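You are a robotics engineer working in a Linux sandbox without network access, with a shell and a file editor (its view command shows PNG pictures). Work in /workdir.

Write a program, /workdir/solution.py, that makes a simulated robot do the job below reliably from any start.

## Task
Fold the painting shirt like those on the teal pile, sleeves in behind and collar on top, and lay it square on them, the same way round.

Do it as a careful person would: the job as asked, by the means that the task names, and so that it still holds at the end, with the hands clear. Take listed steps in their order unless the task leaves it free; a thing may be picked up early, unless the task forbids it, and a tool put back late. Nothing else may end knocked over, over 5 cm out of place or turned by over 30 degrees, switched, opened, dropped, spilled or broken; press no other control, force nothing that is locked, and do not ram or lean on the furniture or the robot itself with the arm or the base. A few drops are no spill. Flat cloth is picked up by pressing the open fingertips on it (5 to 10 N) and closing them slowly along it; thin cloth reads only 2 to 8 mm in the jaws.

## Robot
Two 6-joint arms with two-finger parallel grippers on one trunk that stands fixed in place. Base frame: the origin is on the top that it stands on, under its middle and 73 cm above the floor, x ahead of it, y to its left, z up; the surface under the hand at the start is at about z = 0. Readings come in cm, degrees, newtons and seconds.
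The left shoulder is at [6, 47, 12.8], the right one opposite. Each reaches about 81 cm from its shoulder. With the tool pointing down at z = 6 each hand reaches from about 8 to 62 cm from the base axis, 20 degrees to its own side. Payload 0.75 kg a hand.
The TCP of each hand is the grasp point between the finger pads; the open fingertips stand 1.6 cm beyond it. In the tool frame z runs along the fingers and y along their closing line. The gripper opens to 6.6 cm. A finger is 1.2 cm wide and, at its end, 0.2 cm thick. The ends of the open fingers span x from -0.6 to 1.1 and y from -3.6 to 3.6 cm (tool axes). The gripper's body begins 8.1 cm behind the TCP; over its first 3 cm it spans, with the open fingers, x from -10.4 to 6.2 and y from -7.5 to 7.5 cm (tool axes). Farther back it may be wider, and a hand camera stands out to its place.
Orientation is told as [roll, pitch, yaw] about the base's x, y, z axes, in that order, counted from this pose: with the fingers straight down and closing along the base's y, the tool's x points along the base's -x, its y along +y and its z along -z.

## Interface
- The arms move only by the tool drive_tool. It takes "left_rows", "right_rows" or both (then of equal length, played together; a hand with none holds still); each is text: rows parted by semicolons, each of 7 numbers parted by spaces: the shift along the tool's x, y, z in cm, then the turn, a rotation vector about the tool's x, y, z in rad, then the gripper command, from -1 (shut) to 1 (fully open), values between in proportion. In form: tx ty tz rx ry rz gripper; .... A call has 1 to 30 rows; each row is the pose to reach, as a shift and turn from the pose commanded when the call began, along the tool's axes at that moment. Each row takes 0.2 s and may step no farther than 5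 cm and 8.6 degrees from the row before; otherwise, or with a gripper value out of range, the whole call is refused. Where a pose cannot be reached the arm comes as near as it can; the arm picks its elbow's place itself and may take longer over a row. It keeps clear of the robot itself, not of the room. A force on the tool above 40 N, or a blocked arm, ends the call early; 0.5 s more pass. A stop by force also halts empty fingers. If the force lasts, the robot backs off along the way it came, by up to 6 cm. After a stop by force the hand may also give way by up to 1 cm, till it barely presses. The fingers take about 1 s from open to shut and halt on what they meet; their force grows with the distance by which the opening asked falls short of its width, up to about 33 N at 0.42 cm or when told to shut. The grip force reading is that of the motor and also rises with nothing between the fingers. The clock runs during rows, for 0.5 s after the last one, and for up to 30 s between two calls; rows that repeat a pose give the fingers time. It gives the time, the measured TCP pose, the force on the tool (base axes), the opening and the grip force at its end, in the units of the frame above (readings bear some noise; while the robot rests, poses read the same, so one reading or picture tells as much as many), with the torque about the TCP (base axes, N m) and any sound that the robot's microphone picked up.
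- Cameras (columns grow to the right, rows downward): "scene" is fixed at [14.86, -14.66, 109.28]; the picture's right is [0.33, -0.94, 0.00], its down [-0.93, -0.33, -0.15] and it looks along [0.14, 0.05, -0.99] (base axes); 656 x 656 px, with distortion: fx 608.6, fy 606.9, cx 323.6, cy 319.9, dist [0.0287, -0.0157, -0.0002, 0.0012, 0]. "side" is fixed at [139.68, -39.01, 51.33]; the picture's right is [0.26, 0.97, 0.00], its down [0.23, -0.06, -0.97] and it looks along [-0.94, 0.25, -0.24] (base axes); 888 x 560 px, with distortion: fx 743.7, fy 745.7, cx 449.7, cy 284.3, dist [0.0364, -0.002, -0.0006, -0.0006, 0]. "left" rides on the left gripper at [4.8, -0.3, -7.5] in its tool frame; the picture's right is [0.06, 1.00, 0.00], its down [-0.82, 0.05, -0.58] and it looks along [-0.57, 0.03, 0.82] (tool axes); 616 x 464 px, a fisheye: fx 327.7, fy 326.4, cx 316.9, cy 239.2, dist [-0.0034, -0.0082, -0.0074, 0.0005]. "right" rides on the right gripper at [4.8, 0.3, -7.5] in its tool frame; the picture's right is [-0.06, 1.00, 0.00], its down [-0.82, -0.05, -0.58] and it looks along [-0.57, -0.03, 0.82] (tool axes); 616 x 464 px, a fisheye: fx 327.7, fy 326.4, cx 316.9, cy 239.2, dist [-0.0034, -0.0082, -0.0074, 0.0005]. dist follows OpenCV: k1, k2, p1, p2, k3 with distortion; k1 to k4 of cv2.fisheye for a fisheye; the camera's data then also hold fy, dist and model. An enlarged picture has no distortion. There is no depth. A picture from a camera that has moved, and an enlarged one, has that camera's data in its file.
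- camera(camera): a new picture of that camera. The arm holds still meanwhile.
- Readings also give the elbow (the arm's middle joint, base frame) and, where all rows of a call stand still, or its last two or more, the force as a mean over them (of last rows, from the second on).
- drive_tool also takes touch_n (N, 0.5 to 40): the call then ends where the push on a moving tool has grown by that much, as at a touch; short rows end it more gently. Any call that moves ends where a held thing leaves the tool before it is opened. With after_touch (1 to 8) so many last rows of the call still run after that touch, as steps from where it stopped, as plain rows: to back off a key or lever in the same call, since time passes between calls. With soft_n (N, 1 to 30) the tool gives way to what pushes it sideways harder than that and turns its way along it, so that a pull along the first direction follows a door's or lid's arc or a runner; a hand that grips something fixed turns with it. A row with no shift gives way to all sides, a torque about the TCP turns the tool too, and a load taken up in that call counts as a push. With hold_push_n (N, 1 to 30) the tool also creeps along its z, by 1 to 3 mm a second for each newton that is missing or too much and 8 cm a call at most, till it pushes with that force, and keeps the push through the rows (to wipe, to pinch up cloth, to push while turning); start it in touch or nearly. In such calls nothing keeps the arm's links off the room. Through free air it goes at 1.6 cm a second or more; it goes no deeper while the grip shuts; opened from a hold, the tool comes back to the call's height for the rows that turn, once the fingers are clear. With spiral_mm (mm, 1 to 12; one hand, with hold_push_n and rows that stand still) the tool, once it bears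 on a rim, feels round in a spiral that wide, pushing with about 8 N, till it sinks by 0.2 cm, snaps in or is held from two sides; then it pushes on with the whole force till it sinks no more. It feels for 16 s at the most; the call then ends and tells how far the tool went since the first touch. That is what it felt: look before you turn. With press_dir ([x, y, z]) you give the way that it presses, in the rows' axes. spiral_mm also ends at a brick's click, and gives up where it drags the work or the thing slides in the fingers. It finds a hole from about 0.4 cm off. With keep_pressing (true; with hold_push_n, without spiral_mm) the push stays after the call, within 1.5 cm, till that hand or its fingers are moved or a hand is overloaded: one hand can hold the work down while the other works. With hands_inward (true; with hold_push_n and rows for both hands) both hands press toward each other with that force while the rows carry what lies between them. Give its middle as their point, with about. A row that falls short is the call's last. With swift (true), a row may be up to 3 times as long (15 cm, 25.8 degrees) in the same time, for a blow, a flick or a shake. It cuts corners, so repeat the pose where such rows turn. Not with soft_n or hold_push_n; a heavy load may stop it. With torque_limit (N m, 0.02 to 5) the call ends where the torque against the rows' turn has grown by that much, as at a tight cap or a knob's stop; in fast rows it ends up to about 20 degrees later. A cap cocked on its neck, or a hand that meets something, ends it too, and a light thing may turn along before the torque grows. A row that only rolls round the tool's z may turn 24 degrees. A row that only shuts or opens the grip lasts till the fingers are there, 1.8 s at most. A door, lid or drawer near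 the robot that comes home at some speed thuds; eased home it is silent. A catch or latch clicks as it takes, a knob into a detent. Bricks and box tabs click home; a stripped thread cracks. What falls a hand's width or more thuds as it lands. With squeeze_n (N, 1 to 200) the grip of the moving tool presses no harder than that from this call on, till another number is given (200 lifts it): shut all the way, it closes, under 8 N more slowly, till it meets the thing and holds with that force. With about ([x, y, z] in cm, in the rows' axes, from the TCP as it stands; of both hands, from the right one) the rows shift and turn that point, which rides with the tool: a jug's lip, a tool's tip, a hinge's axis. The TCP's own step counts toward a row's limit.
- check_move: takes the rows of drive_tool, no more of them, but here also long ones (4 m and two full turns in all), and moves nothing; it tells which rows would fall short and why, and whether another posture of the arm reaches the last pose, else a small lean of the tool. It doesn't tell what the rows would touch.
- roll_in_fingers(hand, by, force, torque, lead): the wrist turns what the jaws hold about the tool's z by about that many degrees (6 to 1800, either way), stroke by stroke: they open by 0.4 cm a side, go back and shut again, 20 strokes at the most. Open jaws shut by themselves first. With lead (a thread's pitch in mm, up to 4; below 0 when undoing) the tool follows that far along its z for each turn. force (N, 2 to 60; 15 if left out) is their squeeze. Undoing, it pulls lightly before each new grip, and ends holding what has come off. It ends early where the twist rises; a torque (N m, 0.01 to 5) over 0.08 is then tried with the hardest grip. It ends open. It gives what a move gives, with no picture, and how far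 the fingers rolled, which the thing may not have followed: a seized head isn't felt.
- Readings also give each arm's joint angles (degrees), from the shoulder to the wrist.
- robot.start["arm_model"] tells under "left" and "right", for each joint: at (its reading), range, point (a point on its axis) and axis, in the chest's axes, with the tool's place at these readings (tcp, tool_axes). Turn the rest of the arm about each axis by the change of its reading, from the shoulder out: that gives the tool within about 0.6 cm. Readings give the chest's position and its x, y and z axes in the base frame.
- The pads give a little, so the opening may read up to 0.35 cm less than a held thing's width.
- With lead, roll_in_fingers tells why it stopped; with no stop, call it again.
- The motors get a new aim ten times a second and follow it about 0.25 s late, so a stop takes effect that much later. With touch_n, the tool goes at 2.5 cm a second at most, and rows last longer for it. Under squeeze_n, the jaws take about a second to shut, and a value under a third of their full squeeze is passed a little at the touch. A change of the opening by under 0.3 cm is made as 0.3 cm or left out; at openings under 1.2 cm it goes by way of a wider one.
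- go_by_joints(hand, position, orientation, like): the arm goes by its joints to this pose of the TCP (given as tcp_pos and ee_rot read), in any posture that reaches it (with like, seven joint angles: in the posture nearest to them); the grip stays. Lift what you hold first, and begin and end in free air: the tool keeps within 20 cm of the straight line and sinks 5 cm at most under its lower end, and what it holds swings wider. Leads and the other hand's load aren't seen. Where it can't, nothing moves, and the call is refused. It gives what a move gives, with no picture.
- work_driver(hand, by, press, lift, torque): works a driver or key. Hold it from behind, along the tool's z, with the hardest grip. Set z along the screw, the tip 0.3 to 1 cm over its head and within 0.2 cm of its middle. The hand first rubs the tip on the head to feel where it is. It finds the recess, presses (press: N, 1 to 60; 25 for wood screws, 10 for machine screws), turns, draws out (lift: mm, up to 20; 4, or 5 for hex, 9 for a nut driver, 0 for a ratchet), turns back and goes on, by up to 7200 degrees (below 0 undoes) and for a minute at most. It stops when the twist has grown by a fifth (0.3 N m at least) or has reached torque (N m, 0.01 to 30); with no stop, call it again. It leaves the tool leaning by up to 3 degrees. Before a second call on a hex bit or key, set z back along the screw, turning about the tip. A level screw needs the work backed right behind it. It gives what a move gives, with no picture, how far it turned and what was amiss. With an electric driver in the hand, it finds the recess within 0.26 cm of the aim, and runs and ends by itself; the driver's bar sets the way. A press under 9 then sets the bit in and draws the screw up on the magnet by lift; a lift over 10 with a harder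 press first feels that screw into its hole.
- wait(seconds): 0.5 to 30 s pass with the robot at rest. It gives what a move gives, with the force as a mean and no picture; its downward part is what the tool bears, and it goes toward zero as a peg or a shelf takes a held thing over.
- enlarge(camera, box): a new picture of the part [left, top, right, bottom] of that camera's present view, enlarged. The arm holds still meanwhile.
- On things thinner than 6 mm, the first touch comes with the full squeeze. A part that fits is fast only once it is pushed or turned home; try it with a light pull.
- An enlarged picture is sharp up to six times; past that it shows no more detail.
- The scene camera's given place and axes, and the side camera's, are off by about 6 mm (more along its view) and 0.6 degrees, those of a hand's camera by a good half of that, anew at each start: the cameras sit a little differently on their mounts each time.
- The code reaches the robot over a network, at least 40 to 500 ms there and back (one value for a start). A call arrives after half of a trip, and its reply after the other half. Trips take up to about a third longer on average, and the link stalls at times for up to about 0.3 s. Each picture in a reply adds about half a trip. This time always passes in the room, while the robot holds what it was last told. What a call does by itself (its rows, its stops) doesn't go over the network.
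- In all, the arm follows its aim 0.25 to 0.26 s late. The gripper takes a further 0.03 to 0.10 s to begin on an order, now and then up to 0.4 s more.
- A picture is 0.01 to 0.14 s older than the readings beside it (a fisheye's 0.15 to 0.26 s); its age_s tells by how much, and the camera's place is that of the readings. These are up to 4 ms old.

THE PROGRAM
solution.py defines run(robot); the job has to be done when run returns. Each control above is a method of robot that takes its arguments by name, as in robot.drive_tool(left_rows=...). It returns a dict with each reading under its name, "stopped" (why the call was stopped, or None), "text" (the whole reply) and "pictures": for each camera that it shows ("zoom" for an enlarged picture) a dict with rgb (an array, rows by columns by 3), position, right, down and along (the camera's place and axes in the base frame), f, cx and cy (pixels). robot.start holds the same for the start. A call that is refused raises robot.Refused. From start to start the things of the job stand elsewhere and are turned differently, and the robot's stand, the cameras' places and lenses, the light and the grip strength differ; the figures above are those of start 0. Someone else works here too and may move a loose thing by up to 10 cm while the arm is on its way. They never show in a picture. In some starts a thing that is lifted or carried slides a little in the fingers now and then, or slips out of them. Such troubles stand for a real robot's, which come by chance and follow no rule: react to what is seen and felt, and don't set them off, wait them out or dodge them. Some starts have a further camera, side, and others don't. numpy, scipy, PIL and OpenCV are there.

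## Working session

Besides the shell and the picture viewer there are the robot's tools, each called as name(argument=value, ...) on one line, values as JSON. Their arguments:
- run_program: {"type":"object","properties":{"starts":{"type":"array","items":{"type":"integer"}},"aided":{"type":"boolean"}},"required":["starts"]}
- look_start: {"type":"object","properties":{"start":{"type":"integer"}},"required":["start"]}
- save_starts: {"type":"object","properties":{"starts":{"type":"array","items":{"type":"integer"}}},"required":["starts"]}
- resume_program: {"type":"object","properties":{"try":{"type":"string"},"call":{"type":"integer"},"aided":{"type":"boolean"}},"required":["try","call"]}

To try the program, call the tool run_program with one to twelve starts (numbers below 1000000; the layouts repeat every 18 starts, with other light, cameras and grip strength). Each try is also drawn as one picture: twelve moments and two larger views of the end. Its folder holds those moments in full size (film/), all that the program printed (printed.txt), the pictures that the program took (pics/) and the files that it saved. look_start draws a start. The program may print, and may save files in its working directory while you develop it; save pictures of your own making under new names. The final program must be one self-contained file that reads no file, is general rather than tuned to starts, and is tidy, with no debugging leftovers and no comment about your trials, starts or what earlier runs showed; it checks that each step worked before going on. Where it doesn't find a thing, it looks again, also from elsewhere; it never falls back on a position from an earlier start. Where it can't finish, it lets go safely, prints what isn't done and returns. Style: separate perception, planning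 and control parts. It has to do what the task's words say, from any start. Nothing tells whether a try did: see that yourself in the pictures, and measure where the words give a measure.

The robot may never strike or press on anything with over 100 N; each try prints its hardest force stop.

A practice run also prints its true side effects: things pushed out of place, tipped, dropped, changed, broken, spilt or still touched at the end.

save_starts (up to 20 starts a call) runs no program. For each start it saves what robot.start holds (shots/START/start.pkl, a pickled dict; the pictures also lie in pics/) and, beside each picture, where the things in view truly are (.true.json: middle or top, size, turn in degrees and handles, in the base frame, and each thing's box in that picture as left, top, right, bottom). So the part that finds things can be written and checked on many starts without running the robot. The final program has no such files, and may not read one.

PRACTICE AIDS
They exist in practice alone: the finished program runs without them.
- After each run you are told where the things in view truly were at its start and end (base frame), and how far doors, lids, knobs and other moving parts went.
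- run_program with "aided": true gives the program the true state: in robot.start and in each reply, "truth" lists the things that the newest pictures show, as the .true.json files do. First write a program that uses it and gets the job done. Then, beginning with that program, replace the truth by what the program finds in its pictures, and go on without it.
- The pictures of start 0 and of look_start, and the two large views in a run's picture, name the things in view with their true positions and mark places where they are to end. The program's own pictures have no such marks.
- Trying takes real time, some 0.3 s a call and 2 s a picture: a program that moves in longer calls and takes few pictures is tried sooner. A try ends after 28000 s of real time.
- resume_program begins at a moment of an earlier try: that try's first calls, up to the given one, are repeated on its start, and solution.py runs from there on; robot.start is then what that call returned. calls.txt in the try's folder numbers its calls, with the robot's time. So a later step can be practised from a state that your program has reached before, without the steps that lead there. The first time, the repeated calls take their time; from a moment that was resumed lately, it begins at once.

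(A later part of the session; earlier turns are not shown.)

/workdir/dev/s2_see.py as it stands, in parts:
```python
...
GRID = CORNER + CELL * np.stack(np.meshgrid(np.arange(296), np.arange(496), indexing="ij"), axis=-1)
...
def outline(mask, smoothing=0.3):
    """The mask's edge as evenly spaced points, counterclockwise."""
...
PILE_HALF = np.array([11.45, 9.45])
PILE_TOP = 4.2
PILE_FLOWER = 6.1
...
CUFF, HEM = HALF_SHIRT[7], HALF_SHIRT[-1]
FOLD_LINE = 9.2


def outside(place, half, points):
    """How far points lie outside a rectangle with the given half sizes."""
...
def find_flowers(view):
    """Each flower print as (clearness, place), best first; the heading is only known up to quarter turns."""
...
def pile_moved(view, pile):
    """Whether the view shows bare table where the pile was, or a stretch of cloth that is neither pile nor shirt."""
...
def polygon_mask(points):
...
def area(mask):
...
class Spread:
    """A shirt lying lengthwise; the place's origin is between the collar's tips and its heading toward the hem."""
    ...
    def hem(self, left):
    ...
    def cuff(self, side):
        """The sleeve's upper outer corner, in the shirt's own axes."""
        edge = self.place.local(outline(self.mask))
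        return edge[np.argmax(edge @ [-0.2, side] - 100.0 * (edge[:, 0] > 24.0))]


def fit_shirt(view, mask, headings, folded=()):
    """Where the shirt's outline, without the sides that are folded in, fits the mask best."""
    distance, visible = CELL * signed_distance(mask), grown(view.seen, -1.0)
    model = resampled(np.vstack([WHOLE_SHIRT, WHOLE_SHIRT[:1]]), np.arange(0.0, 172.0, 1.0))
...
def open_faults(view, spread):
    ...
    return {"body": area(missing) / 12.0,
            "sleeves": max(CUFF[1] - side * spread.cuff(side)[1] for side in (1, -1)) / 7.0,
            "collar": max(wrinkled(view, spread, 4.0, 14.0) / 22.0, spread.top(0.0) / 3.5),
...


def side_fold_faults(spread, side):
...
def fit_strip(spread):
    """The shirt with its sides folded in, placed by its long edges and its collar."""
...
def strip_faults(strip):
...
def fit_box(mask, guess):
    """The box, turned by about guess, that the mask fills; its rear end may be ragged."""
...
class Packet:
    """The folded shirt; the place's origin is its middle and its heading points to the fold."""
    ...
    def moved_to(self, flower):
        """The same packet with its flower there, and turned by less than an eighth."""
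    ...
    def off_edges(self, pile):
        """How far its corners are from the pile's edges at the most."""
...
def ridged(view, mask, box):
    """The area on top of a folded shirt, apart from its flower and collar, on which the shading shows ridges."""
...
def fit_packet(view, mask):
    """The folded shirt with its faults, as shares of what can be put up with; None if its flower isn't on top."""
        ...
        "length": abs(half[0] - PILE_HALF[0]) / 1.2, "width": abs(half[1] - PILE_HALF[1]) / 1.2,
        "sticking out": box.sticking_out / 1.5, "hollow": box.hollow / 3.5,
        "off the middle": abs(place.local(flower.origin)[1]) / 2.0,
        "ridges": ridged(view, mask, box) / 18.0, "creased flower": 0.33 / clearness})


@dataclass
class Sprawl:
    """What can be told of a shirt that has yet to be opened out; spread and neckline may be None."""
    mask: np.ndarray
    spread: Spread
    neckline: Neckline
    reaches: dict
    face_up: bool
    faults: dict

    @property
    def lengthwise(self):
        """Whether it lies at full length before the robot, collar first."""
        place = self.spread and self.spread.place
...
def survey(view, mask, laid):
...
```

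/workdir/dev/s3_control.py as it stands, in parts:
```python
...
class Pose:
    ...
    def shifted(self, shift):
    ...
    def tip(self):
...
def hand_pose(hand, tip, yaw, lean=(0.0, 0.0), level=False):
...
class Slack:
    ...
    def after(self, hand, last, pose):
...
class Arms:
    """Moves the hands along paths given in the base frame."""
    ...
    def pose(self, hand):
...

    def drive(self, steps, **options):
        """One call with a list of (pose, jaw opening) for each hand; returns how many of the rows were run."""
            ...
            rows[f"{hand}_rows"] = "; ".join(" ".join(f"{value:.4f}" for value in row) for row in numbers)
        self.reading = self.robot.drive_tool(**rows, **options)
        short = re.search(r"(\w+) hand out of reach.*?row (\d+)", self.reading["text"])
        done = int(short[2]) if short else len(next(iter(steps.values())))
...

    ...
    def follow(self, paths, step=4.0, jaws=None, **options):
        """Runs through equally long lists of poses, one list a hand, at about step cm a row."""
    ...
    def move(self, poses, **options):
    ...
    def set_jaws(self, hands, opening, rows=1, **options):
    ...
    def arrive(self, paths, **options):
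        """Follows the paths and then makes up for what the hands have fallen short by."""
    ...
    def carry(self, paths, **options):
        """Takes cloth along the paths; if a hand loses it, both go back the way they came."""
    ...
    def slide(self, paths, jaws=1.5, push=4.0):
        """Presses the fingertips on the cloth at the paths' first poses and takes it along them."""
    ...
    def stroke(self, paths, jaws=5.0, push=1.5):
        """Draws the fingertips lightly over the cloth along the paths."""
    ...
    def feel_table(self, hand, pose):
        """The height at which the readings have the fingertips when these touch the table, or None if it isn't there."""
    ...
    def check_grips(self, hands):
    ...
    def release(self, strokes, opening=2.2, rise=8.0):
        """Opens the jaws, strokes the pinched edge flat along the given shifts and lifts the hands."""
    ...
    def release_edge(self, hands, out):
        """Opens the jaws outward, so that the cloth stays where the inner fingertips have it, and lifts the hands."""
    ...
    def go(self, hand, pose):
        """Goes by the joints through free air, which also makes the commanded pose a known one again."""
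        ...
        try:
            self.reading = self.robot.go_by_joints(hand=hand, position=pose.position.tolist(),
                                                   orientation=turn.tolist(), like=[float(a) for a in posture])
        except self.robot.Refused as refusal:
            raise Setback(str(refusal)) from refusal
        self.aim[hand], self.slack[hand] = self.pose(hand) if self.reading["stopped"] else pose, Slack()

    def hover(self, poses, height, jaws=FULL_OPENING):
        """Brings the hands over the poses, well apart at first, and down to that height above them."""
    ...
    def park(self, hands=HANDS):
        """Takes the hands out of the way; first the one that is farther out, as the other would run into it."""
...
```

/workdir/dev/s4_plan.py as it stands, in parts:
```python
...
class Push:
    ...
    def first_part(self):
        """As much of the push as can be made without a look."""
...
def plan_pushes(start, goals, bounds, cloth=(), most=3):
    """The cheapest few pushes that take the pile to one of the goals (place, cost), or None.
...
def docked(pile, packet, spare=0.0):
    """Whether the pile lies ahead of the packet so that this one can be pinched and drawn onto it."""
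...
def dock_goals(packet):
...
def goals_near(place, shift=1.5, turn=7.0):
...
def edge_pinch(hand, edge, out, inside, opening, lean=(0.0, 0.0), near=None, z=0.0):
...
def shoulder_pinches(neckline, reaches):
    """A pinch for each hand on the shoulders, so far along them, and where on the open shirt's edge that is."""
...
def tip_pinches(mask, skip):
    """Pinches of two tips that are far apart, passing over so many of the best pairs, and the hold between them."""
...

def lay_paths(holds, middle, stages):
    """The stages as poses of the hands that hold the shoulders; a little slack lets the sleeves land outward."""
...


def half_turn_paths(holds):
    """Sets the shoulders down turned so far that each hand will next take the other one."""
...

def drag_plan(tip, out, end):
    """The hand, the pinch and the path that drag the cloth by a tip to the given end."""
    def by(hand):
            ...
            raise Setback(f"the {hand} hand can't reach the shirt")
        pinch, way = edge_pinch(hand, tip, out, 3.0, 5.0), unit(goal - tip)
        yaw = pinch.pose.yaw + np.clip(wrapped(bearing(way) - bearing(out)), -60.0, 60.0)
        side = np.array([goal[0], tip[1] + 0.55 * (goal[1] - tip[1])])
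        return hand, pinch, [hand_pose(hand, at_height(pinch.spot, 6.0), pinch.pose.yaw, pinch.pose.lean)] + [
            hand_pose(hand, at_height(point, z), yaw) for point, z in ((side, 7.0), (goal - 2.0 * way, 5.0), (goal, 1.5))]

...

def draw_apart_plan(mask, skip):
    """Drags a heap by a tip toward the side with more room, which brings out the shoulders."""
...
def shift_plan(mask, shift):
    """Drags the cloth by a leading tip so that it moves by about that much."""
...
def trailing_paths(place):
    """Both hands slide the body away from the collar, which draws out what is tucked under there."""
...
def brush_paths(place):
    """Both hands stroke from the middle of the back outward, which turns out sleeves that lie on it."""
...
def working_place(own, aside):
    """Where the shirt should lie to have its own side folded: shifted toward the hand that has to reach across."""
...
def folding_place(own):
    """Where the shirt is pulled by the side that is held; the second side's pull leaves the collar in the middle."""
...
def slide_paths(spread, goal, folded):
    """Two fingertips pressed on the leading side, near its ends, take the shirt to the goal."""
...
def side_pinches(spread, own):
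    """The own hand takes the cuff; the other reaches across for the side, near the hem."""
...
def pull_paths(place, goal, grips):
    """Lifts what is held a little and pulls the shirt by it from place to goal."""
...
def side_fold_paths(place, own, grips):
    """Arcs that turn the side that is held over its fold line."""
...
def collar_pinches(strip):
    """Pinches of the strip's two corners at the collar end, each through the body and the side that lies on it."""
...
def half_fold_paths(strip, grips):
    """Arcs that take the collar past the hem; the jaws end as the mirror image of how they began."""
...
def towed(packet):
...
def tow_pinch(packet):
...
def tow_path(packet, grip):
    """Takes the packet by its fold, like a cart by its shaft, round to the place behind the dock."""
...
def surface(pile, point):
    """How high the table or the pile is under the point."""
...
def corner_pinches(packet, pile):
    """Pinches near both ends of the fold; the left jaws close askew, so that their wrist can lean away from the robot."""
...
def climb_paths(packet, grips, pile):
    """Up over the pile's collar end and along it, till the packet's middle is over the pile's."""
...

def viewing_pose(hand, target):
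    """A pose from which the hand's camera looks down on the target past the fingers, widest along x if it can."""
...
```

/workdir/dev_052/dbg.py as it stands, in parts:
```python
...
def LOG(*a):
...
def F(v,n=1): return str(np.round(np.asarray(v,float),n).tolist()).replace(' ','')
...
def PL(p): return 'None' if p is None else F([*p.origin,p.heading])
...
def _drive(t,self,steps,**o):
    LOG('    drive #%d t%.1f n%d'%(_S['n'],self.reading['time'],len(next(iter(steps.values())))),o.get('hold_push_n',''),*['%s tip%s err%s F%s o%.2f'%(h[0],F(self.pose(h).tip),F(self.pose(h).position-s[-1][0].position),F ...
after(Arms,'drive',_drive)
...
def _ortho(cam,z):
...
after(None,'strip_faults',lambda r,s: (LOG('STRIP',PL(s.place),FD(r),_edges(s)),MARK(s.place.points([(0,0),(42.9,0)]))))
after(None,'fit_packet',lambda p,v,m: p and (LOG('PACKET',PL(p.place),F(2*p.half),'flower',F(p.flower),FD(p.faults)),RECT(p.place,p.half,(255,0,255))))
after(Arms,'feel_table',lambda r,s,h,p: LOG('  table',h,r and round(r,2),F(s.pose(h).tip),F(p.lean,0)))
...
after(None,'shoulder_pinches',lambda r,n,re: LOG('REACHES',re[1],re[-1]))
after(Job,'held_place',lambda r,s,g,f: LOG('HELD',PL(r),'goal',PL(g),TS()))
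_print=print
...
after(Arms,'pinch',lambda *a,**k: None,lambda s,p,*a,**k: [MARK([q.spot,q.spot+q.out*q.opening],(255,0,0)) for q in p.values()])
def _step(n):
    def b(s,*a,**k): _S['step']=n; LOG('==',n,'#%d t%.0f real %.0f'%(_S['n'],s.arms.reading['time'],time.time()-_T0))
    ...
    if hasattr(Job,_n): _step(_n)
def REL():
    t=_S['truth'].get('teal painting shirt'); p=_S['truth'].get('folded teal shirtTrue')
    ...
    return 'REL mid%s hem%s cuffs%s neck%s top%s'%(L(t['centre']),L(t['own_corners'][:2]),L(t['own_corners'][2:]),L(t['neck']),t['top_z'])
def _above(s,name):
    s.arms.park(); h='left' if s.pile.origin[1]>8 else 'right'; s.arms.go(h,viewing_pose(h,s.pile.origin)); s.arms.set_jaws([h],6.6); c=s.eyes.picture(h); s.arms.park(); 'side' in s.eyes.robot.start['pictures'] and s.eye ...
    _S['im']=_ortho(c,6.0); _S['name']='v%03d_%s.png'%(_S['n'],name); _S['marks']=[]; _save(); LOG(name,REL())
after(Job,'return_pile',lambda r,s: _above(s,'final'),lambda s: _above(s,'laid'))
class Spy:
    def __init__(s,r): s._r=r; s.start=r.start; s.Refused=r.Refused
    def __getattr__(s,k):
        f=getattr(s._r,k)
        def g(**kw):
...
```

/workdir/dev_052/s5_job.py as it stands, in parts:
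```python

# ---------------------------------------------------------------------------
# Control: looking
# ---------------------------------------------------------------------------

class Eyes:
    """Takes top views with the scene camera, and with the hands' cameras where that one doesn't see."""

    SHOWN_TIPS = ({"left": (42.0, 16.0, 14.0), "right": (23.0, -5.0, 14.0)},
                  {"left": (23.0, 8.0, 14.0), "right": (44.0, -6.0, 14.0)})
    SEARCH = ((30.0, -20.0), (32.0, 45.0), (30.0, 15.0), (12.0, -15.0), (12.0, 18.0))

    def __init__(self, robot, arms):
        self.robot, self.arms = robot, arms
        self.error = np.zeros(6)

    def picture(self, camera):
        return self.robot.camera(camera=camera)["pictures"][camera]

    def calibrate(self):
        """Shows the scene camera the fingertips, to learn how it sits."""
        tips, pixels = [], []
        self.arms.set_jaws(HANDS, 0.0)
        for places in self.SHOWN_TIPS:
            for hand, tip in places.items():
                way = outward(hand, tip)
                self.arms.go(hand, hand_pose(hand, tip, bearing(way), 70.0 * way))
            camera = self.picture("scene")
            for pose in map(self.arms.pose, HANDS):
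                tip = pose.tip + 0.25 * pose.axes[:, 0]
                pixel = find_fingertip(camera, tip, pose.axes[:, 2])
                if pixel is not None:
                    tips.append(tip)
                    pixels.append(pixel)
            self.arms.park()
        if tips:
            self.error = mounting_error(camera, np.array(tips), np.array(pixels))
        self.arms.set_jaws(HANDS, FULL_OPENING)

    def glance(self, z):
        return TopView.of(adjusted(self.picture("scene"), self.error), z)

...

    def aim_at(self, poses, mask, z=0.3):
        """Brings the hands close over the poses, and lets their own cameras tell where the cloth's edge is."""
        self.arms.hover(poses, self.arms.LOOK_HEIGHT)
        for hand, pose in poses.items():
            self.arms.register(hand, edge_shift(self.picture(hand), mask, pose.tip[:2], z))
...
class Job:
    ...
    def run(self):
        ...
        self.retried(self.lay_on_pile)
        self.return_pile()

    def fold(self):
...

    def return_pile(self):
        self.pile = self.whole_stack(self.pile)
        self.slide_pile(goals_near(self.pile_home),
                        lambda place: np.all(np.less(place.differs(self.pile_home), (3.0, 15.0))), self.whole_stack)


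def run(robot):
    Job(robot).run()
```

```bash
cd /workdir/dev; cat ed.py; python3 - <<'EOF'
src=open('s5_job.py').read()
head=src[:src.index('# ---------------------------------------------------------------------------\n# The job')]
new='''# ---------------------------------------------------------------------------
# The job
# ---------------------------------------------------------------------------

class Bench:
    """The arms, the eyes and what is known of the things, with the steps that all stages of the job share."""

    def __init__(self, robot):
        self.arms = Arms(robot)
        self.eyes = Eyes(robot, self.arms)
        self.pile = None
        self.laid = False
        self.patience = 1.0

    def get_ready(self):
        self.arms.park()
        self.eyes.calibrate()
        self.pile = self.eyes.stack()
        if self.pile is None:
            raise Setback("the pile is nowhere to be seen")

    def check(self, faults, what):
        name = max(faults, key=faults.get)
        if faults[name] > self.patience:
            raise Setback(f"{what} ({name})")

    def look(self, z=0.5):
        """A view and the shirt's mask in it; the pile is sought anew if it isn't where it was."""
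        view, mask = self.eyes.shirt(self.pile, z)
        if pile_moved(view, self.pile):
            self.pile = self.eyes.stack(self.pile) or self.pile
            view, mask = self.eyes.shirt(self.pile, z)
        return view, mask

    def packet(self):
        """The folded shirt on the table and its mask, provided that it is neat."""
        view, mask = self.look(1.5)
        packet = fit_packet(view, mask)
        if packet is None:
            raise Setback("the flower isn't on top")
        self.check(packet.faults, "the folded shirt isn't neat")
        return packet, mask

    def pinch(self, pinches, mask, z=0.3, least=0.15):
        """Takes hold, after a close look at the mask's edge if there is a mask."""
        poses = {hand: pinch.pose for hand, pinch in pinches.items()}
        self.arms.hover(poses, self.arms.LOOK_HEIGHT)
        if mask is not None:
            self.eyes.aim_at(poses, mask, z)
        return self.arms.pinch(pinches, least)

    def drag(self, plan, mask):
        hand, pinch, path = plan
        self.laid = False
        self.pinch({hand: pinch}, mask)
        self.arms.follow({hand: path})
        self.arms.release({hand: unit(path[-1].tip[:2] - path[-2].tip[:2])}, opening=4.0, rise=10.0)

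    def retried(self, step, *arguments):
        """Does the step, anew if the cloth doesn't stay in the jaws."""
        for _ in range(3):
            try:
                return step(*arguments)
            except Missed as miss:
                print(f"Once more: {miss}")
                self.let_go()
        raise Setback("the jaws don't hold the cloth")

    def let_go(self):
        """Sets down whatever is held and lifts the open hands."""
        for step in (self.set_down, self.lift_off):
            try:
                step()
            except Setback as setback:
                print(f"While letting go: {setback}")

    def set_down(self):
        """Lowers cloth that hangs from the hands, drawing it out on the table."""
        held = [hand for hand in HANDS if self.arms.holds(hand) and self.arms.pose(hand).tip[2] > 14.0]
        if len(held) == 1:
            self.lift_off([OTHER[held[0]]])
            self.arms.park([OTHER[held[0]]])
        if held:
            self.arms.follow(setting_down_paths({hand: self.arms.pose(hand) for hand in held}))

    def lift_off(self, hands=HANDS):
        self.arms.set_jaws(hands, 4.0, 2)
        low = [hand for hand in hands if self.arms.aim[hand].tip[2] < 13.0]
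        if low:
            self.arms.move({hand: self.arms.aim[hand].shifted([0, 0, 9.0]) for hand in low}, step=2.5)


class Spreader:
    """Gets the shirt to lie open and face down, with its collar toward the robot."""

    MOVES = 20
    MIDDLE = np.array([30.0, -3.0])

    def __init__(self, bench):
        self.bench, self.arms = bench, bench.arms
        self.tried = set()
        self.searches = 0

    def run(self):
        """Returns the open shirt's place."""
        setbacks = 0
        for _ in range(self.MOVES):
            sprawl = survey(*self.bench.look(), self.bench.laid)
            if sprawl.lengthwise and not sprawl.face_up and max(sprawl.faults.values()) < self.bench.patience:
                return sprawl.spread.place
            try:
                (self.reposition if setbacks % 3 == 2 else self.improve)(sprawl)
                setbacks = 0
            except Setback as setback:
                print(f"Spreading anew: {setback}")
                self.bench.let_go()
                setbacks += 1
        raise Setback("the shirt doesn't lie open")

    def improve(self, sprawl):
        if sprawl.neckline is None:
            self.seek_collar(sprawl.mask)
        elif sprawl.lengthwise and sprawl.face_up:
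            self.turn_round(sprawl)
        elif not (sprawl.lengthwise and self.smooth(sprawl)):
            self.lay_out(*shoulder_pinches(sprawl.neckline, sprawl.reaches), sprawl.mask)
            self.bench.laid = True

    def seek_collar(self, mask):
        """Drags the heap by a tip, or every third time shakes it out by two, to bring out the shoulders."""
        rounds, turn = divmod(self.searches, 3)
        self.searches += 1
        if turn < 2:
            self.bench.drag(draw_apart_plan(mask, rounds % 3), mask)
        else:
            self.lay_out(*tip_pinches(mask, rounds % 3), mask)

    def reposition(self, sprawl):
        """Takes the shirt to where the hands get a better hold of it."""
        if sprawl.lengthwise:
            self.arms.slide(slide_paths(sprawl.spread, Place(np.array([10.5, 0.0]), 0.0), ()))
        else:
            self.bench.drag(shift_plan(sprawl.mask, self.MIDDLE - GRID[sprawl.mask].mean(axis=0)), sprawl.mask)

    def smooth(self, sprawl):
        """Tries the next remedy for what lies on or under the body; returns whether there was one to try."""
        remedy = next((remedy for remedy in remedies(sprawl) if remedy not in self.tried), None)
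        self.tried.add(remedy)
        if remedy == "brush":
            self.arms.stroke(brush_paths(sprawl.spread.place))
        elif remedy == "collar":
            self.arms.slide(trailing_paths(sprawl.spread.place))
        elif remedy is not None:
            self.arms.slide(slide_paths(sprawl.spread, Place(np.array([7.0, -9.0 * SIDE[remedy]]), 0.0), ()))
        return remedy is not None

    def lift(self, pinches, holds, mask):
        """Hangs the shirt from both hands; returns the line along which there is room to lay it."""
        grips = self.bench.pinch(pinches, mask, least=0.205)
        self.bench.laid, self.tried = False, set()
        middle = laying_line(self.bench.pile)
        self.arms.follow({hand: [hand_pose(hand, at_height(grips[hand].tip, 8.0), grips[hand].yaw, grips[hand].lean)]
                          + path for hand, path in lay_paths(holds, middle, LIFT).items()})
        self.arms.check_grips(HANDS)
        return middle

    def lay_out(self, pinches, holds, mask):
        middle = self.lift(pinches, holds, mask)
        self.arms.follow(lay_paths(holds, middle, SWING + LANDING), step=3.0)
        self.arms.release({hand: [-3.0, 2.4 * SIDE[hand]] for hand in HANDS}, opening=2.6)

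    def turn_round(self, sprawl):
        pinches, holds = shoulder_pinches(sprawl.neckline, sprawl.reaches)
        self.lift(pinches, holds, sprawl.mask)
        self.arms.follow(half_turn_paths(holds), step=3.0)
        self.arms.release({hand: [0.0, -2.0] for hand in HANDS}, opening=2.6)


class Folder:
    """Folds the open shirt: one side in, the other side in, and the collar over to the hem."""

    def __init__(self, bench):
        self.bench, self.arms = bench, bench.arms

    def run(self, place):
        place = self.bench.retried(self.fold_side, place, "left", ())
        place = self.bench.retried(self.fold_side, place, "right", (1,))
        self.bench.retried(self.fold_in_half, place)

    def locate(self, heading, folded):
        spread = fit_shirt(*self.bench.look(), (heading - 12.0, heading + 12.0), folded)
        for side in folded:
            self.bench.check(side_fold_faults(spread, side), "the first side isn't folded well")
        return spread

    def held_place(self, goal, folded):
        """Where the shirt has got to in a pull; it trails the hands by the slack that its sleeve had."""
        view = self.bench.eyes.glance(0.5)
        mask = view.cloth & polygon_mask(goal.points([(-5.0, -30.0), (-5.0, 30.0), (50.0, 22.0), (50.0, -22.0)]))
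        place = fit_shirt(view, mask & (outside(self.bench.pile, PILE_HALF, GRID) > 2.2), (goal.heading,), folded).place
        return place if np.all(np.less(place.differs(goal), (7.0, 12.0))) else goal

    def fold_side(self, place, own, folded):
        """Folds the own hand's side in, given which sides are folded already; returns the shirt's new place."""
        spread, start, goal = self.locate(place.heading, folded), working_place(own, 9.0), folding_place(own)
        for _ in range(2):
            if max(np.linalg.norm(spread.place.point(ahead) - start.point(ahead)) for ahead in (0.0, HEM_GRIP)) > 3.0:
                self.arms.slide(slide_paths(spread, start, folded))
                spread = self.locate(start.heading, folded)
        grips = self.bench.pinch(side_pinches(spread, own), spread.mask, 0.5)
        paths = pull_paths(spread.place, goal, grips)
        self.arms.carry(paths, step=2.0)
        place = self.held_place(goal, folded)
        self.arms.carry(side_fold_paths(place, own, {hand: path[-1] for hand, path in paths.items()}), step=2.5)
        self.arms.release({own: [0.0, -2.0 * SIDE[own]] @ place.axes,
                           OTHER[own]: [0.0, -HEM_STROKE * SIDE[own]] @ place.axes})
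        return place

    def fold_in_half(self, place):
        strip = fit_strip(Spread(place, self.bench.look()[1]))
        self.bench.check(strip_faults(strip), "the sides aren't folded well")
        grips = self.bench.pinch(collar_pinches(strip), strip.mask, least=0.28)
        self.arms.carry(half_fold_paths(strip, grips), step=2.5)
        self.arms.release({hand: 3.0 * direction(strip.place.heading + 0.7 * COLLAR_SLANT * SIDE[hand]) for hand in HANDS})


class Stacker:
    """Gets the folded shirt onto the pile, which only one hand reaches where it stands.

    The shirt would come apart if it hung from the hands. So it is turned round on the table, the pile is slid up
    to it, both hands draw it onto the pile, and the pile is slid back to its place.
    """

    def __init__(self, bench):
        self.bench, self.arms, self.eyes = bench, bench.arms, bench.eyes
        self.home = None
        self.on_pile = None

    def run(self):
        packet, mask = self.turn_packet()
        self.dock_pile(packet, mask)
        self.lay_on_pile()
        self.return_pile(self.whole_stack)

    def undo(self):
        """Takes the shirt off the pile and slides the pile back, as far as these have been moved."""
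        if self.on_pile is not None:
            self.bench.retried(self.bench.drag, pull_off_plan(self.on_pile, self.bench.pile), None)
            self.on_pile = None
        if self.home is not None:
            self.bench.pile = self.eyes.stack(self.bench.pile) or self.bench.pile
            self.return_pile(self.eyes.stack, outline(self.bench.look()[1])[::4])

    def turn_packet(self):
        for _ in range(4):
            packet, mask = self.bench.packet()
            if towed(packet):
                return packet, mask
            try:
                grip = self.bench.pinch({"right": tow_pinch(packet)}, mask, 1.5, 0.25)["right"]
                path, out = tow_path(packet, grip)
                self.bench.laid = False
                self.arms.arrive({"right": path}, step=2.5)
                self.arms.release_edge(["right"], out)
            except Setback as setback:
                print(f"Turning anew: {setback}")
                self.bench.let_go()
        raise Setback("the folded shirt can't be turned round")

    def push(self, push):
        """Pushes the lowest shirt of the pile, with the fingertips just clear of the table."""
        hand, path = push.path()
        table = self.arms.feel_table(hand, path[0])
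        if table is not None:
            path = [pose.shifted([0, 0, table + PUSH_CLEARANCE - PUSH_HEIGHT]) for pose in path]
        self.arms.hover({hand: path[0]}, 0.0)
        self.arms.follow({hand: path[1:]}, step=1.2)
        self.arms.move({hand: path[-1].shifted([0, 0, 11.0])})

    def slide_pile(self, goals, arrived, find, cloth=()):
        """Pushes the pile till it has arrived; find tells where it is, given where it should be."""
        bounds = np.maximum([DOCK_FARTHEST, 42.0], self.home.origin + 1.5)
        for _ in range(10):
            if arrived(self.bench.pile):
                return
            pushes = plan_pushes(self.bench.pile, goals, bounds, cloth)
            if pushes is None:
                raise Setback("there is no way to slide the pile")
            push = pushes[0].first_part()
            try:
                self.push(push)
                self.bench.pile = find(push.place()) or push.place()
            except Setback as setback:
                print(f"Pushing anew: {setback}")
                self.bench.let_go()
                self.bench.pile = find(push.place(0.5)) or self.bench.pile
        raise Setback("the pile doesn't go where it is pushed")

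    def dock_pile(self, packet, mask):
        self.bench.pile = self.eyes.stack(self.bench.pile) or self.bench.pile
        self.home = self.home or self.bench.pile
        self.slide_pile(dock_goals(packet), lambda pile: docked(pile, packet), self.eyes.stack, outline(mask)[::4])

    def lay_on_pile(self):
        """Draws the folded shirt onto the pile by the ends of its fold, and on till their edges meet."""
        for _ in range(4):
            packet, mask = (self.on_pile, None) if self.on_pile else self.bench.packet()
            pile = self.bench.pile
            try:
                grips = self.bench.pinch(corner_pinches(packet, pile), mask, 1.5, 0.25)
                self.arms.arrive(climb_paths(packet, grips, pile), step=2.0)
                self.arms.release_edge(HANDS, direction(pile.heading))
            except Setback as setback:
                print(f"Drawing anew: {setback}")
                self.bench.let_go()
            view, mask = self.eyes.shirt(None, PILE_TOP + 1.5)
            packet = followed(packet, view, pile)
            self.on_pile = packet if outside(pile, PILE_HALF, packet.place.point(packet.half[0])) < 3.0 else None
            if packet.off_edges(pile) < 2.0 * self.bench.patience:
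                self.bench.check(stack_faults(view, mask), "the shirt doesn't lie neatly on the pile")
                return
        raise Setback("the shirt doesn't lie square on the pile")

    def whole_stack(self, near):
        return fit_box(self.eyes.shirt(None, PILE_TOP)[1], near.heading).place

    def return_pile(self, find, cloth=()):
        self.bench.pile = find(self.bench.pile) or self.bench.pile
        self.slide_pile(goals_near(self.home), lambda place: np.all(np.less(place.differs(self.home), (3.0, 15.0))),
                        find, cloth)


def fold_and_stack(bench, attempts=6):
    bench.get_ready()
    stacker = Stacker(bench)
    for attempt in range(attempts):
        bench.patience = 1.0 + 0.05 * attempt
        try:
            Folder(bench).run(Spreader(bench).run())
            stacker.run()
            return
        except Setback as setback:
            print(f"Starting anew: {setback}")
            bench.let_go()
            stacker.undo()
    raise Setback("the shirt doesn't come out neat")


def run(robot):
    bench = Bench(robot)
    try:
        fold_and_stack(bench)
    except Setback as setback:
        print(f"Not done: the shirt doesn't lie folded on its pile, with the pile in its place; {setback}.")
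        bench.let_go()
    try:
        bench.arms.park()
    except Setback as setback:
        print(f"The hands are clear but not parked: {setback}")
'''
head=head.replace('''        """Brings the hands close over the poses, and lets their own cameras tell where the cloth's edge is."""
        self.arms.hover(poses, self.arms.LOOK_HEIGHT)
''','''        """Lets the cameras of the hands, which are close over the poses, tell where the cloth's edge is."""
''').replace("def aim_at(self, poses, mask, z=0.3)","def aim_at(self, poses, mask, z)")
open('s5_job.py','w').write(head+new)
EOF
```

```text
def sub(f,old,new,end=None):
    s=open(f).read()
    if end: old=s[s.index(old):s.index(end,s.index(old))]
    assert s.count(old)==1,(f,old,s.count(old))
    open(f,'w').write(s.replace(old,new))
def tail(f,start,new):
    s=open(f).read(); open(f,'w').write(s[:s.index(start)]+new)
S1,S2,S3,S4,S5,DBG=['/workdir/dev/%s.py'%n for n in('s1_head','s2_see','s3_control','s4_plan','s5_job','dbg')]
```

```bash
cd /workdir/dev; python3 - <<'EOF'
from ed import *
sub(S5,'''        self.lay_on_pile()
        self.return_pile(self.whole_stack)
''','''        self.lay_on_pile()
''')
sub(S5,'''        if self.home is not None:
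            self.bench.pile = self.eyes.stack(self.bench.pile) or self.bench.pile
            self.return_pile(self.eyes.stack, outline(self.bench.look()[1])[::4])
''','''        self.return_pile()
''')
sub(S5,'    def return_pile(self, find, cloth=()):','''    def return_pile(self):
        if self.home is not None:
            find = self.whole_stack if self.on_pile else self.eyes.stack
            self.bench.pile = find(self.bench.pile) or self.bench.pile
            self.slide_pile(goals_near(self.home), lambda place: np.all(np.less(place.differs(self.home), (3.0, 15.0))),
                            find, () if self.on_pile else outline(self.bench.look()[1])[::4])


def fold_and_stack(bench, attempts=6):
    bench.get_ready()
    stacker = Stacker(bench)
    for attempt in range(attempts):
        bench.patience = 1.0 + 0.05 * attempt
        try:
            stacker.undo()
            Folder(bench).run(Spreader(bench).run())
            stacker.run()
            break
        except Setback as setback:
            print(f"This attempt has failed: {setback}")
            bench.let_go()
    else:
        print("Not done: the shirt doesn't lie neatly folded on its pile.")
    stacker.return_pile()
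    bench.arms.park()


def run(robot):
    bench = Bench(robot)
    try:
        fold_and_stack(bench)
    except Setback as setback:
        print(f"Not done: {setback}.")
        bench.let_go()
@@@''',end='def run(robot)')
s=open(S5).read(); open(S5,'w').write(s[:s.index('@@@')])
sub(S3,'''        self.reading = self.robot.drive_tool(**rows, **options)
''','''        self.order(self.robot.drive_tool, **rows, **options)
''')
sub(S3,'''        try:
            self.reading = self.robot.go_by_joints(hand=hand, position=pose.position.tolist(),
                                                   orientation=turn.tolist(), like=[float(a) for a in posture])
        except self.robot.Refused as refusal:
            raise Setback(str(refusal)) from refusal
''','''        self.order(self.robot.go_by_joints, hand=hand, position=pose.position.tolist(), orientation=turn.tolist(),
                   like=[float(angle) for angle in posture])
''')
sub(S3,'''    def drive(self, steps, **options):''','''    def order(self, control, **arguments):
        try:
            self.reading = control(**arguments)
        except self.robot.Refused as refusal:
            raise Setback(str(refusal)) from refusal

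    def drive(self, steps, **options):''')
sub(S2,'''        "sticking out": box.sticking_out / 1.5, "hollow": box.hollow / 3.5,
        "off the middle": abs(place.local(flower.origin)[1]) / 2.0,
        "ridges": ridged(view, mask, box) / 18.0, "creased flower": 0.33 / clearness})
''','''        "sticking out": box.sticking_out / 1.5, "hollow": box.hollow / 3.5,
        "fold": abs(half[0] - place.local(flower.origin)[0] - PILE_HALF[0] + PILE_FLOWER) / 2.2,
        "off the middle": abs(place.local(flower.origin)[1]) / 2.0,
        "ridges": ridged(view, mask, box) / 18.0, "creased flower": 0.33 / clearness})


def followed(packet, view, pile):
    """The packet where its flower now is: that one trails the pile's own, if it doesn't hide it."""
    flowers = [flower for _, flower in find_flowers(view) if outside(pile, PILE_HALF, flower.origin) < 25.0]
    return packet.moved_to(min(flowers, key=lambda flower: pile.local(flower.origin)[0])) if flowers else None


def stack_faults(view, mask):
    """What is amiss with the pile and the shirt on it, seen as one."""
    faults = fit_packet(view, mask).faults
    return {"sticking out": faults["sticking out"] / 1.3, "ridges": faults["ridges"] / 1.5,
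            "size": max(faults["length"], faults["width"]) / 1.5, "creased flower": faults["creased flower"]}
''')
sub(S5,'''            packet = followed(packet, view, pile)
            self.on_pile = packet if outside(pile, PILE_HALF, packet.place.point(packet.half[0])) < 3.0 else None
''','''            packet = followed(packet, view, pile)
            if packet is None:
                self.on_pile = Packet(pile, PILE_HALF, None, {})
                raise Setback("the shirt has come apart on the pile")
            self.on_pile = packet if outside(pile, PILE_HALF, packet.place.point(packet.half[0])) < 3.0 else None
''')
sub(S4,'''def lay_paths(holds, middle, stages):''','''def laying_line(pile):
    """The y along which the shirt is laid, so that its sleeve stays clear of the pile."""
    return np.clip(pile.points(PILE_HALF * [[-1, -1], [0, -1]])[:, 1].min() - 29.0, -3.0, 0.0)


def setting_down_paths(poses):
    """Lowers what hangs from these hands so that it is drawn out on the table."""
    start = 14.0 if len(poses) == 2 else -8.0
    return {hand: [hand_pose(hand, point, -90.0 * SIDE[hand]) for point in
                   ((38.0, SIDE[hand] * start, min(pose.tip[2], 36.0)), (24.0, SIDE[hand] * 15.0, 2.0))]
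            for hand, pose in poses.items()}


def remedies(sprawl):
    """What may help a shirt that lies lengthwise, short of laying it anew; a hand stands for the sleeve on its side."""
    if area(sprawl.mask) < 1000.0:
        return []
    rumpled = max(sprawl.faults[name] for name in ("body", "wrinkles", "beyond")) > 1.0
    short = [hand for hand in sorted(HANDS, key=lambda hand: sprawl.reaches[SIDE[hand]])
             if sprawl.reaches[SIDE[hand]] < 12.5 or (not rumpled and sprawl.spread.tucked(SIDE[hand]) > MOST_TUCKED)]
    return ["brush"] * bool(short) + short + ["collar"] * bool(sprawl.faults["collar"] > 1.0 and not rumpled)


def lay_paths(holds, middle, stages):''')
sub(S2,'''        return edge[np.argmax(edge @ [-0.2, side] - 100.0 * (edge[:, 0] > 24.0))]
''','''        return edge[np.argmax(edge @ [-0.2, side] - 100.0 * (edge[:, 0] > 24.0))]

    def tucked(self, side):
        """How much of the sleeve's length doesn't show."""
        return CUFF[1] - side * self.cuff(side)[1]
''')
sub(S2,'max(CUFF[1] - side * spread.cuff(side)[1] for side in (1, -1)) / 7.0','max(map(spread.tucked, (1, -1))) / MOST_TUCKED')
sub(S2,'FOLD_LINE = 9.2\n','FOLD_LINE = 9.2\nMOST_TUCKED = 7.0\n')
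sub(S4,'def drag_plan(tip, out, end):','def drag_plan(tip, out, end, z=0.0):')
sub(S4,'edge_pinch(hand, tip, out, 3.0, 5.0), unit(goal - tip)','edge_pinch(hand, tip, out, 3.0, 5.0, z=z), unit(goal - tip)')
sub(S4,'at_height(pinch.spot, 6.0), pinch.pose.yaw, pinch.pose.lean)] + [\n            hand_pose(hand, at_height(point, z), yaw) for point, z in ((side, 7.0), (goal - 2.0 * way, 5.0), (goal, 1.5))]',
 'at_height(pinch.spot, z + 6.0), pinch.pose.yaw, pinch.pose.lean)] + [\n            hand_pose(hand, at_height(point, up), yaw) for point, up in ((side, z + 7.0), (goal - 2.0 * way, 5.0), (goal, 1.5))]')
sub(S4,'''def viewing_pose(hand, target):''','''def pull_off_plan(packet, pile):
    """Drags the shirt off the pile by the right side of its collar end."""
    edge = packet.place.point(-packet.half[0] + 5.0, -packet.half[1])
    return drag_plan(edge, direction(packet.place.heading - 90.0), (20.0, -42.0), surface(pile, edge))


def viewing_pose(hand, target):''')
EOF
python3 - <<'EOF'
import sys; sys.path.insert(0,'/workdir/dev')
from ed import *
sub(DBG,"'flower',F(p.flower)","'flower',F(p.place.local(p.flower.origin))")
sub(DBG,"after(Job,'held_place'","after(Folder,'held_place'")
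sub(DBG,"def _step(n):",'''def _step(C,n):
    def b(s,*a,**k): _S['step']=n; LOG('==',n,'#%d t%.0f real %.0f'%(_S['n'],s.arms.reading['time'],time.time()-_T0))
    after(C,n,lambda *a,**k: None,b)
for _c,_ns in ((Bench,'let_go'),(Spreader,'run seek_collar reposition lay_out turn_round'),(Folder,'fold_side fold_in_half'),(Stacker,'turn_packet dock_pile lay_on_pile')):
    for _n in _ns.split(): _step(_c,_n)
def _mv(n):
    def b(s,*a,**k): _S['step']=n if _S.get('step')!='fold_side' else 'fold_side'; LOG('--',n,'#%d t%.0f'%(_S['n'],s.reading['time']))
    after(Arms,n,lambda *a,**k: None,b)
_mv('slide'); _mv('stroke')
after(None,'remedies',lambda r,s: LOG('remedies',r,s.reaches))
after(None,'followed',lambda r,p,v,pile: r and (LOG('ONPILE',F([*pile.local(r.place.origin),wrapped(r.place.heading-pile.heading)]),'off %.1f'%r.off_edges(pile),REL(),TP()),RECT(r.place,r.half,(255,0,255)),RECT(pile,PILE_HALF)))
''',end='def REL():')
sub(DBG,"def _above(s,name):",'''def _above(s,name):
    s.arms.park(); h='left' if s.pile.origin[1]>8 else 'right'; s.arms.go(h,viewing_pose(h,s.pile.origin)); s.arms.set_jaws([h],6.6); c=s.eyes.picture(h); s.arms.park(); 'side' in s.eyes.robot.start['pictures'] and s.eyes.picture('side')
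    _S['im']=_ortho(c,6.0); _S['name']='v%03d_%s.png'%(_S['n'],name); _S['marks']=[]; _save(); LOG(name,REL())
def _ret(s):
    if s.home is not None: _S['step']='return_pile'; LOG('== return_pile #%d real %.0f'%(_S['n'],time.time()-_T0))
    if s.on_pile: _above(s.bench,'laid')
after(Stacker,'return_pile',lambda r,s: s.on_pile and LOG('FINAL',REL(),PL(s.bench.pile),'home',PL(s.home)),_ret)
''',end='class Spy:')
sub(DBG,"self.reading['stopped'] or '',*[l","self.reading['stopped'] and (self.reading['stopped']+' '.join(F(self.reading[h+'_joint angles'],0) for h in HANDS)) or '',*[l")
EOF
cd /workdir; cat dev/t5.py dev/clear.py dev/lib.py dev/lays.py
```

```text
from lib import *; from clear import *
import lib
def show(paths):
    if len(paths)==2: print('  gap',[round(float(gap(l,r,SHOULDER)),1) for l,r in zip(paths['left'],paths['right'])][:12])
    for h in paths: print('  ',h,'mast %.1f floor %.1f'%(min(mast(h,p,SHOULDER) for p in paths[h]),min(floor(h,p,SHOULDER) for p in paths[h])),'yaw %.0f %.0f'%(paths[h][0].yaw,paths[h][-1].yaw),np.round([paths[h][0].tip,paths[h][-1].tip]).tolist(),'lean',[round(np.linalg.norm(p.lean)) for p in paths[h]][:30])
def sp(x,y,h):
    place=Place(np.array([x,y],float),h); return Spread(place,polygon_mask(place.points(WHOLE_SHIRT)))
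def strip(x,y,h):
    s=sp(x,y,h); return Spread(s.place,s.mask&(np.abs(s.place.local(GRID)[...,1])<9.3))
def G(P): return {h:p.pose.shifted(at_height(-p.out*p.opening/2,0)) for h,p in P.items()}
if __name__=='__main__':
  for own in HANDS:
    s=sp(5.8,-9*SIDE[own],0); grips=G(side_pinches(s,own)); pp=pull_paths(s.place,folding_place(own),grips)
    print('fold',own); show({h:[grips[h]]+pp[h]+p for h,p in side_fold_paths(folding_place(own),own,{h:p[-1] for h,p in pp.items()}).items()})
  print('brush'); show(brush_paths(sp(6,0,0).place))
  for lib.COLLAR_SLANT,lib.COLLAR_INSIDE in ((25,(3.6,2.8)),(36,(3.2,2.0)),(55,(3.0,2.4))):
   for y in (2,):
    s=strip(6,y,1); P=collar_pinches(s); print('half',lib.COLLAR_SLANT); show({h:[P[h].pose]+p for h,p in half_fold_paths(s,G(P)).items()})
  H=np.array([11.,9.3]); pk=Packet(Place(np.array([42.,2]),181.),H,0,0); g=G({'right':tow_pinch(pk)})['right']; print('tow'); p=tow_path(pk,g); show({'right':[g]+p}); print([round(q.yaw) for q in p], np.round([q.tip[:2] for q in p[::3]]).tolist())
  import json
  def S(r): return r and ' | '.join('%s w%d s%d l%.0f t%.0f c%.1f'%(p.pusher()[0][0]+str(int(p.pusher()[1])),wrapped(p.way-p.slant),p.slant,p.length,p.turn,p.contact) for p in r)+str(np.round([*r[-1].place().origin,r[-1].place().heading]))
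  for s in range(18):
    rng=np.random.default_rng(s); hd=31+rng.uniform(-9,9); pk=Packet(Place(TOWED.origin+rng.uniform(-2,2,2)+[-1,1]+6*direction(hd),hd),H,0,0)
    cloth=outline(polygon_mask(pk.place.points(H*[[1,1],[1,-1],[-1,-1],[-1,1]])))[::4]
    T=sum([[v for v in (lambda d: d if isinstance(d,list) else [x for y in d.values() if isinstance(y,list) for x in y])(json.load(open(f'/workdir/shots/{s}/pics/000_{c}.true.json'))) if isinstance(v,dict)] for c in ('scene','side','left')],[])
    t=[t for t in T if 'folded' in t['name']][0]; home=Place(np.array(t['centre'][:2]),wrapped(t['yaw']-90)); b=np.maximum([41.5,42],home.origin+1.5)
    t0=time.time(); r=plan_pushes(home,dock_goals(pk),b,cloth); t1=time.time(); dock=r[-1].place() if r else None; r2=dock and plan_pushes(dock,goals_near(home),b)
    print(s,np.round([*home.origin,home.heading]),np.round([*pk.place.origin,hd]),S(r),'%.1f'%(t1-t0),' <<>> ',S(r2),'%.1f'%(time.time()-t1))
    if s<2 and dock: g=G(corner_pinches(pk)); show({h:[g[h]]+p for h,p in climb_paths(pk,g,dock).items()})
import numpy as np
def caps(hand,p,SH):
    A=p.axes; T=p.position; L=lambda x,y,z:T+A@np.array([x,y,z],float)
    W=L(0,0,-20); d=W-SH[hand]; n=np.linalg.norm(d); u=d/n
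    up=np.array([0,0,1.])-u*u[2]; up/=np.linalg.norm(up); E=SH[hand]+d/2+up*np.sqrt(max(30.3**2-n*n/4,0))
    return [(L(0,-5.5,-9.6),L(0,5.5,-9.6),2.4),(L(-8.2,0,-9.6),L(4.2,0,-8.5),2.3),(L(0,0,-9.6),W,3.2),(W,E,3.2),(E,SH[hand],4),(L(0,0,1),L(0,0,-8),1.5)]
def seg(a,b,c,d):
    s=np.linspace(0,1,15)[:,None]; P=a+s*(b-a); Q=c+s*(d-c); return np.linalg.norm(P[:,None]-Q[None],axis=-1).min()
def gap(pl,pr,SH): return min(seg(a,b,c,d)-r-q for a,b,r in caps('left',pl,SH) for c,d,q in caps('right',pr,SH))
def mast(hand,p,SH): return min(seg(a,b,np.zeros(3),np.array([7,-7,50.]))-r-2 for a,b,r in caps(hand,p,SH))
def floor(hand,p,SH): return min(min(a[2],b[2])-r for a,b,r in caps(hand,p,SH)[:4])
import time,glob,sys,json,pickle
sys.path.insert(0,'/workdir/dev')
from geo import load; from mont import mont
exec(''.join(open(f).read() for f in sorted(glob.glob('/workdir/dev/s[0-9]_*.py'))))
def picture(cam,z,box=(0,56,-32,36),k=2):
    px=project(cam,lifted(GRID,z)).astype('f4'); im=cv2.remap(np.ascontiguousarray(cam['rgb'][...,::-1]),px[...,0],px[...,1],cv2.INTER_LINEAR); return im
class Draw:
    def __init__(s,im,box=(0,56,-32,36),k=1.5):
        s.b=box; s.k=k/CELL; i0,i1,j0,j1=[int((v-CORNER[n//2])/CELL) for n,v in enumerate(box)]
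        s.im=cv2.resize(im[i0:i1,j0:j1][::-1,::-1],None,fx=k,fy=k)
    def p(s,q): return (int((s.b[3]-q[1]-CELL/2)*s.k),int((s.b[1]-q[0]-CELL/2)*s.k))
    def dot(s,q,c=(0,0,255),r=2): cv2.circle(s.im,s.p(q),r,c,-1)
    def line(s,P,c=(0,0,255),closed=False): cv2.polylines(s.im,[np.array([s.p(q) for q in P])],closed,c,1)
import sys,glob,re
for run in sys.argv[1:]:
  for d in sorted(glob.glob(f'/workdir/runs/{run}_start*'),key=lambda d:int(d.split('start')[1])):
    out=[];cl=[]
    for l in open(d+'/log.txt'):
        if l.startswith('== fold_side'): out.append('F')
        if l.startswith('== draw'): out.append('D')
        if l.startswith('== slide'): out.append('S')
        if l.startswith('== let_go'): out.append('X')
        if l.startswith('REACHES'): cl=l.split()[1:]
        if l.startswith('== brush'): out.append('B')
        if l.startswith('== fold_in'): out.append('H')
        if l.startswith('== turn_p'): out.append('T')
        if l.startswith('== dock'): out.append('K')
        if l.startswith('== lay_on'): out.append('P')
        if l.startswith('== return'): out.append('R')
        if l.startswith('PRINT'): out.append('<'+l.strip().split(': ',1)[-1][:60]+'>')
        if l.startswith('END'): out.append(l.strip())
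        if len(cl)==2: out.append('L(%s,%s)'%tuple(c.replace('.0','') for c in cl)); cl=[]
        if l.startswith('OPEN'): out.append('['+' '.join('%.1f'%float(v) for v in re.findall(r'-?\d+\.\d+',l))+']')
    print(d.split('/')[-1][:3],d.split('start')[1],' '.join(out))
```

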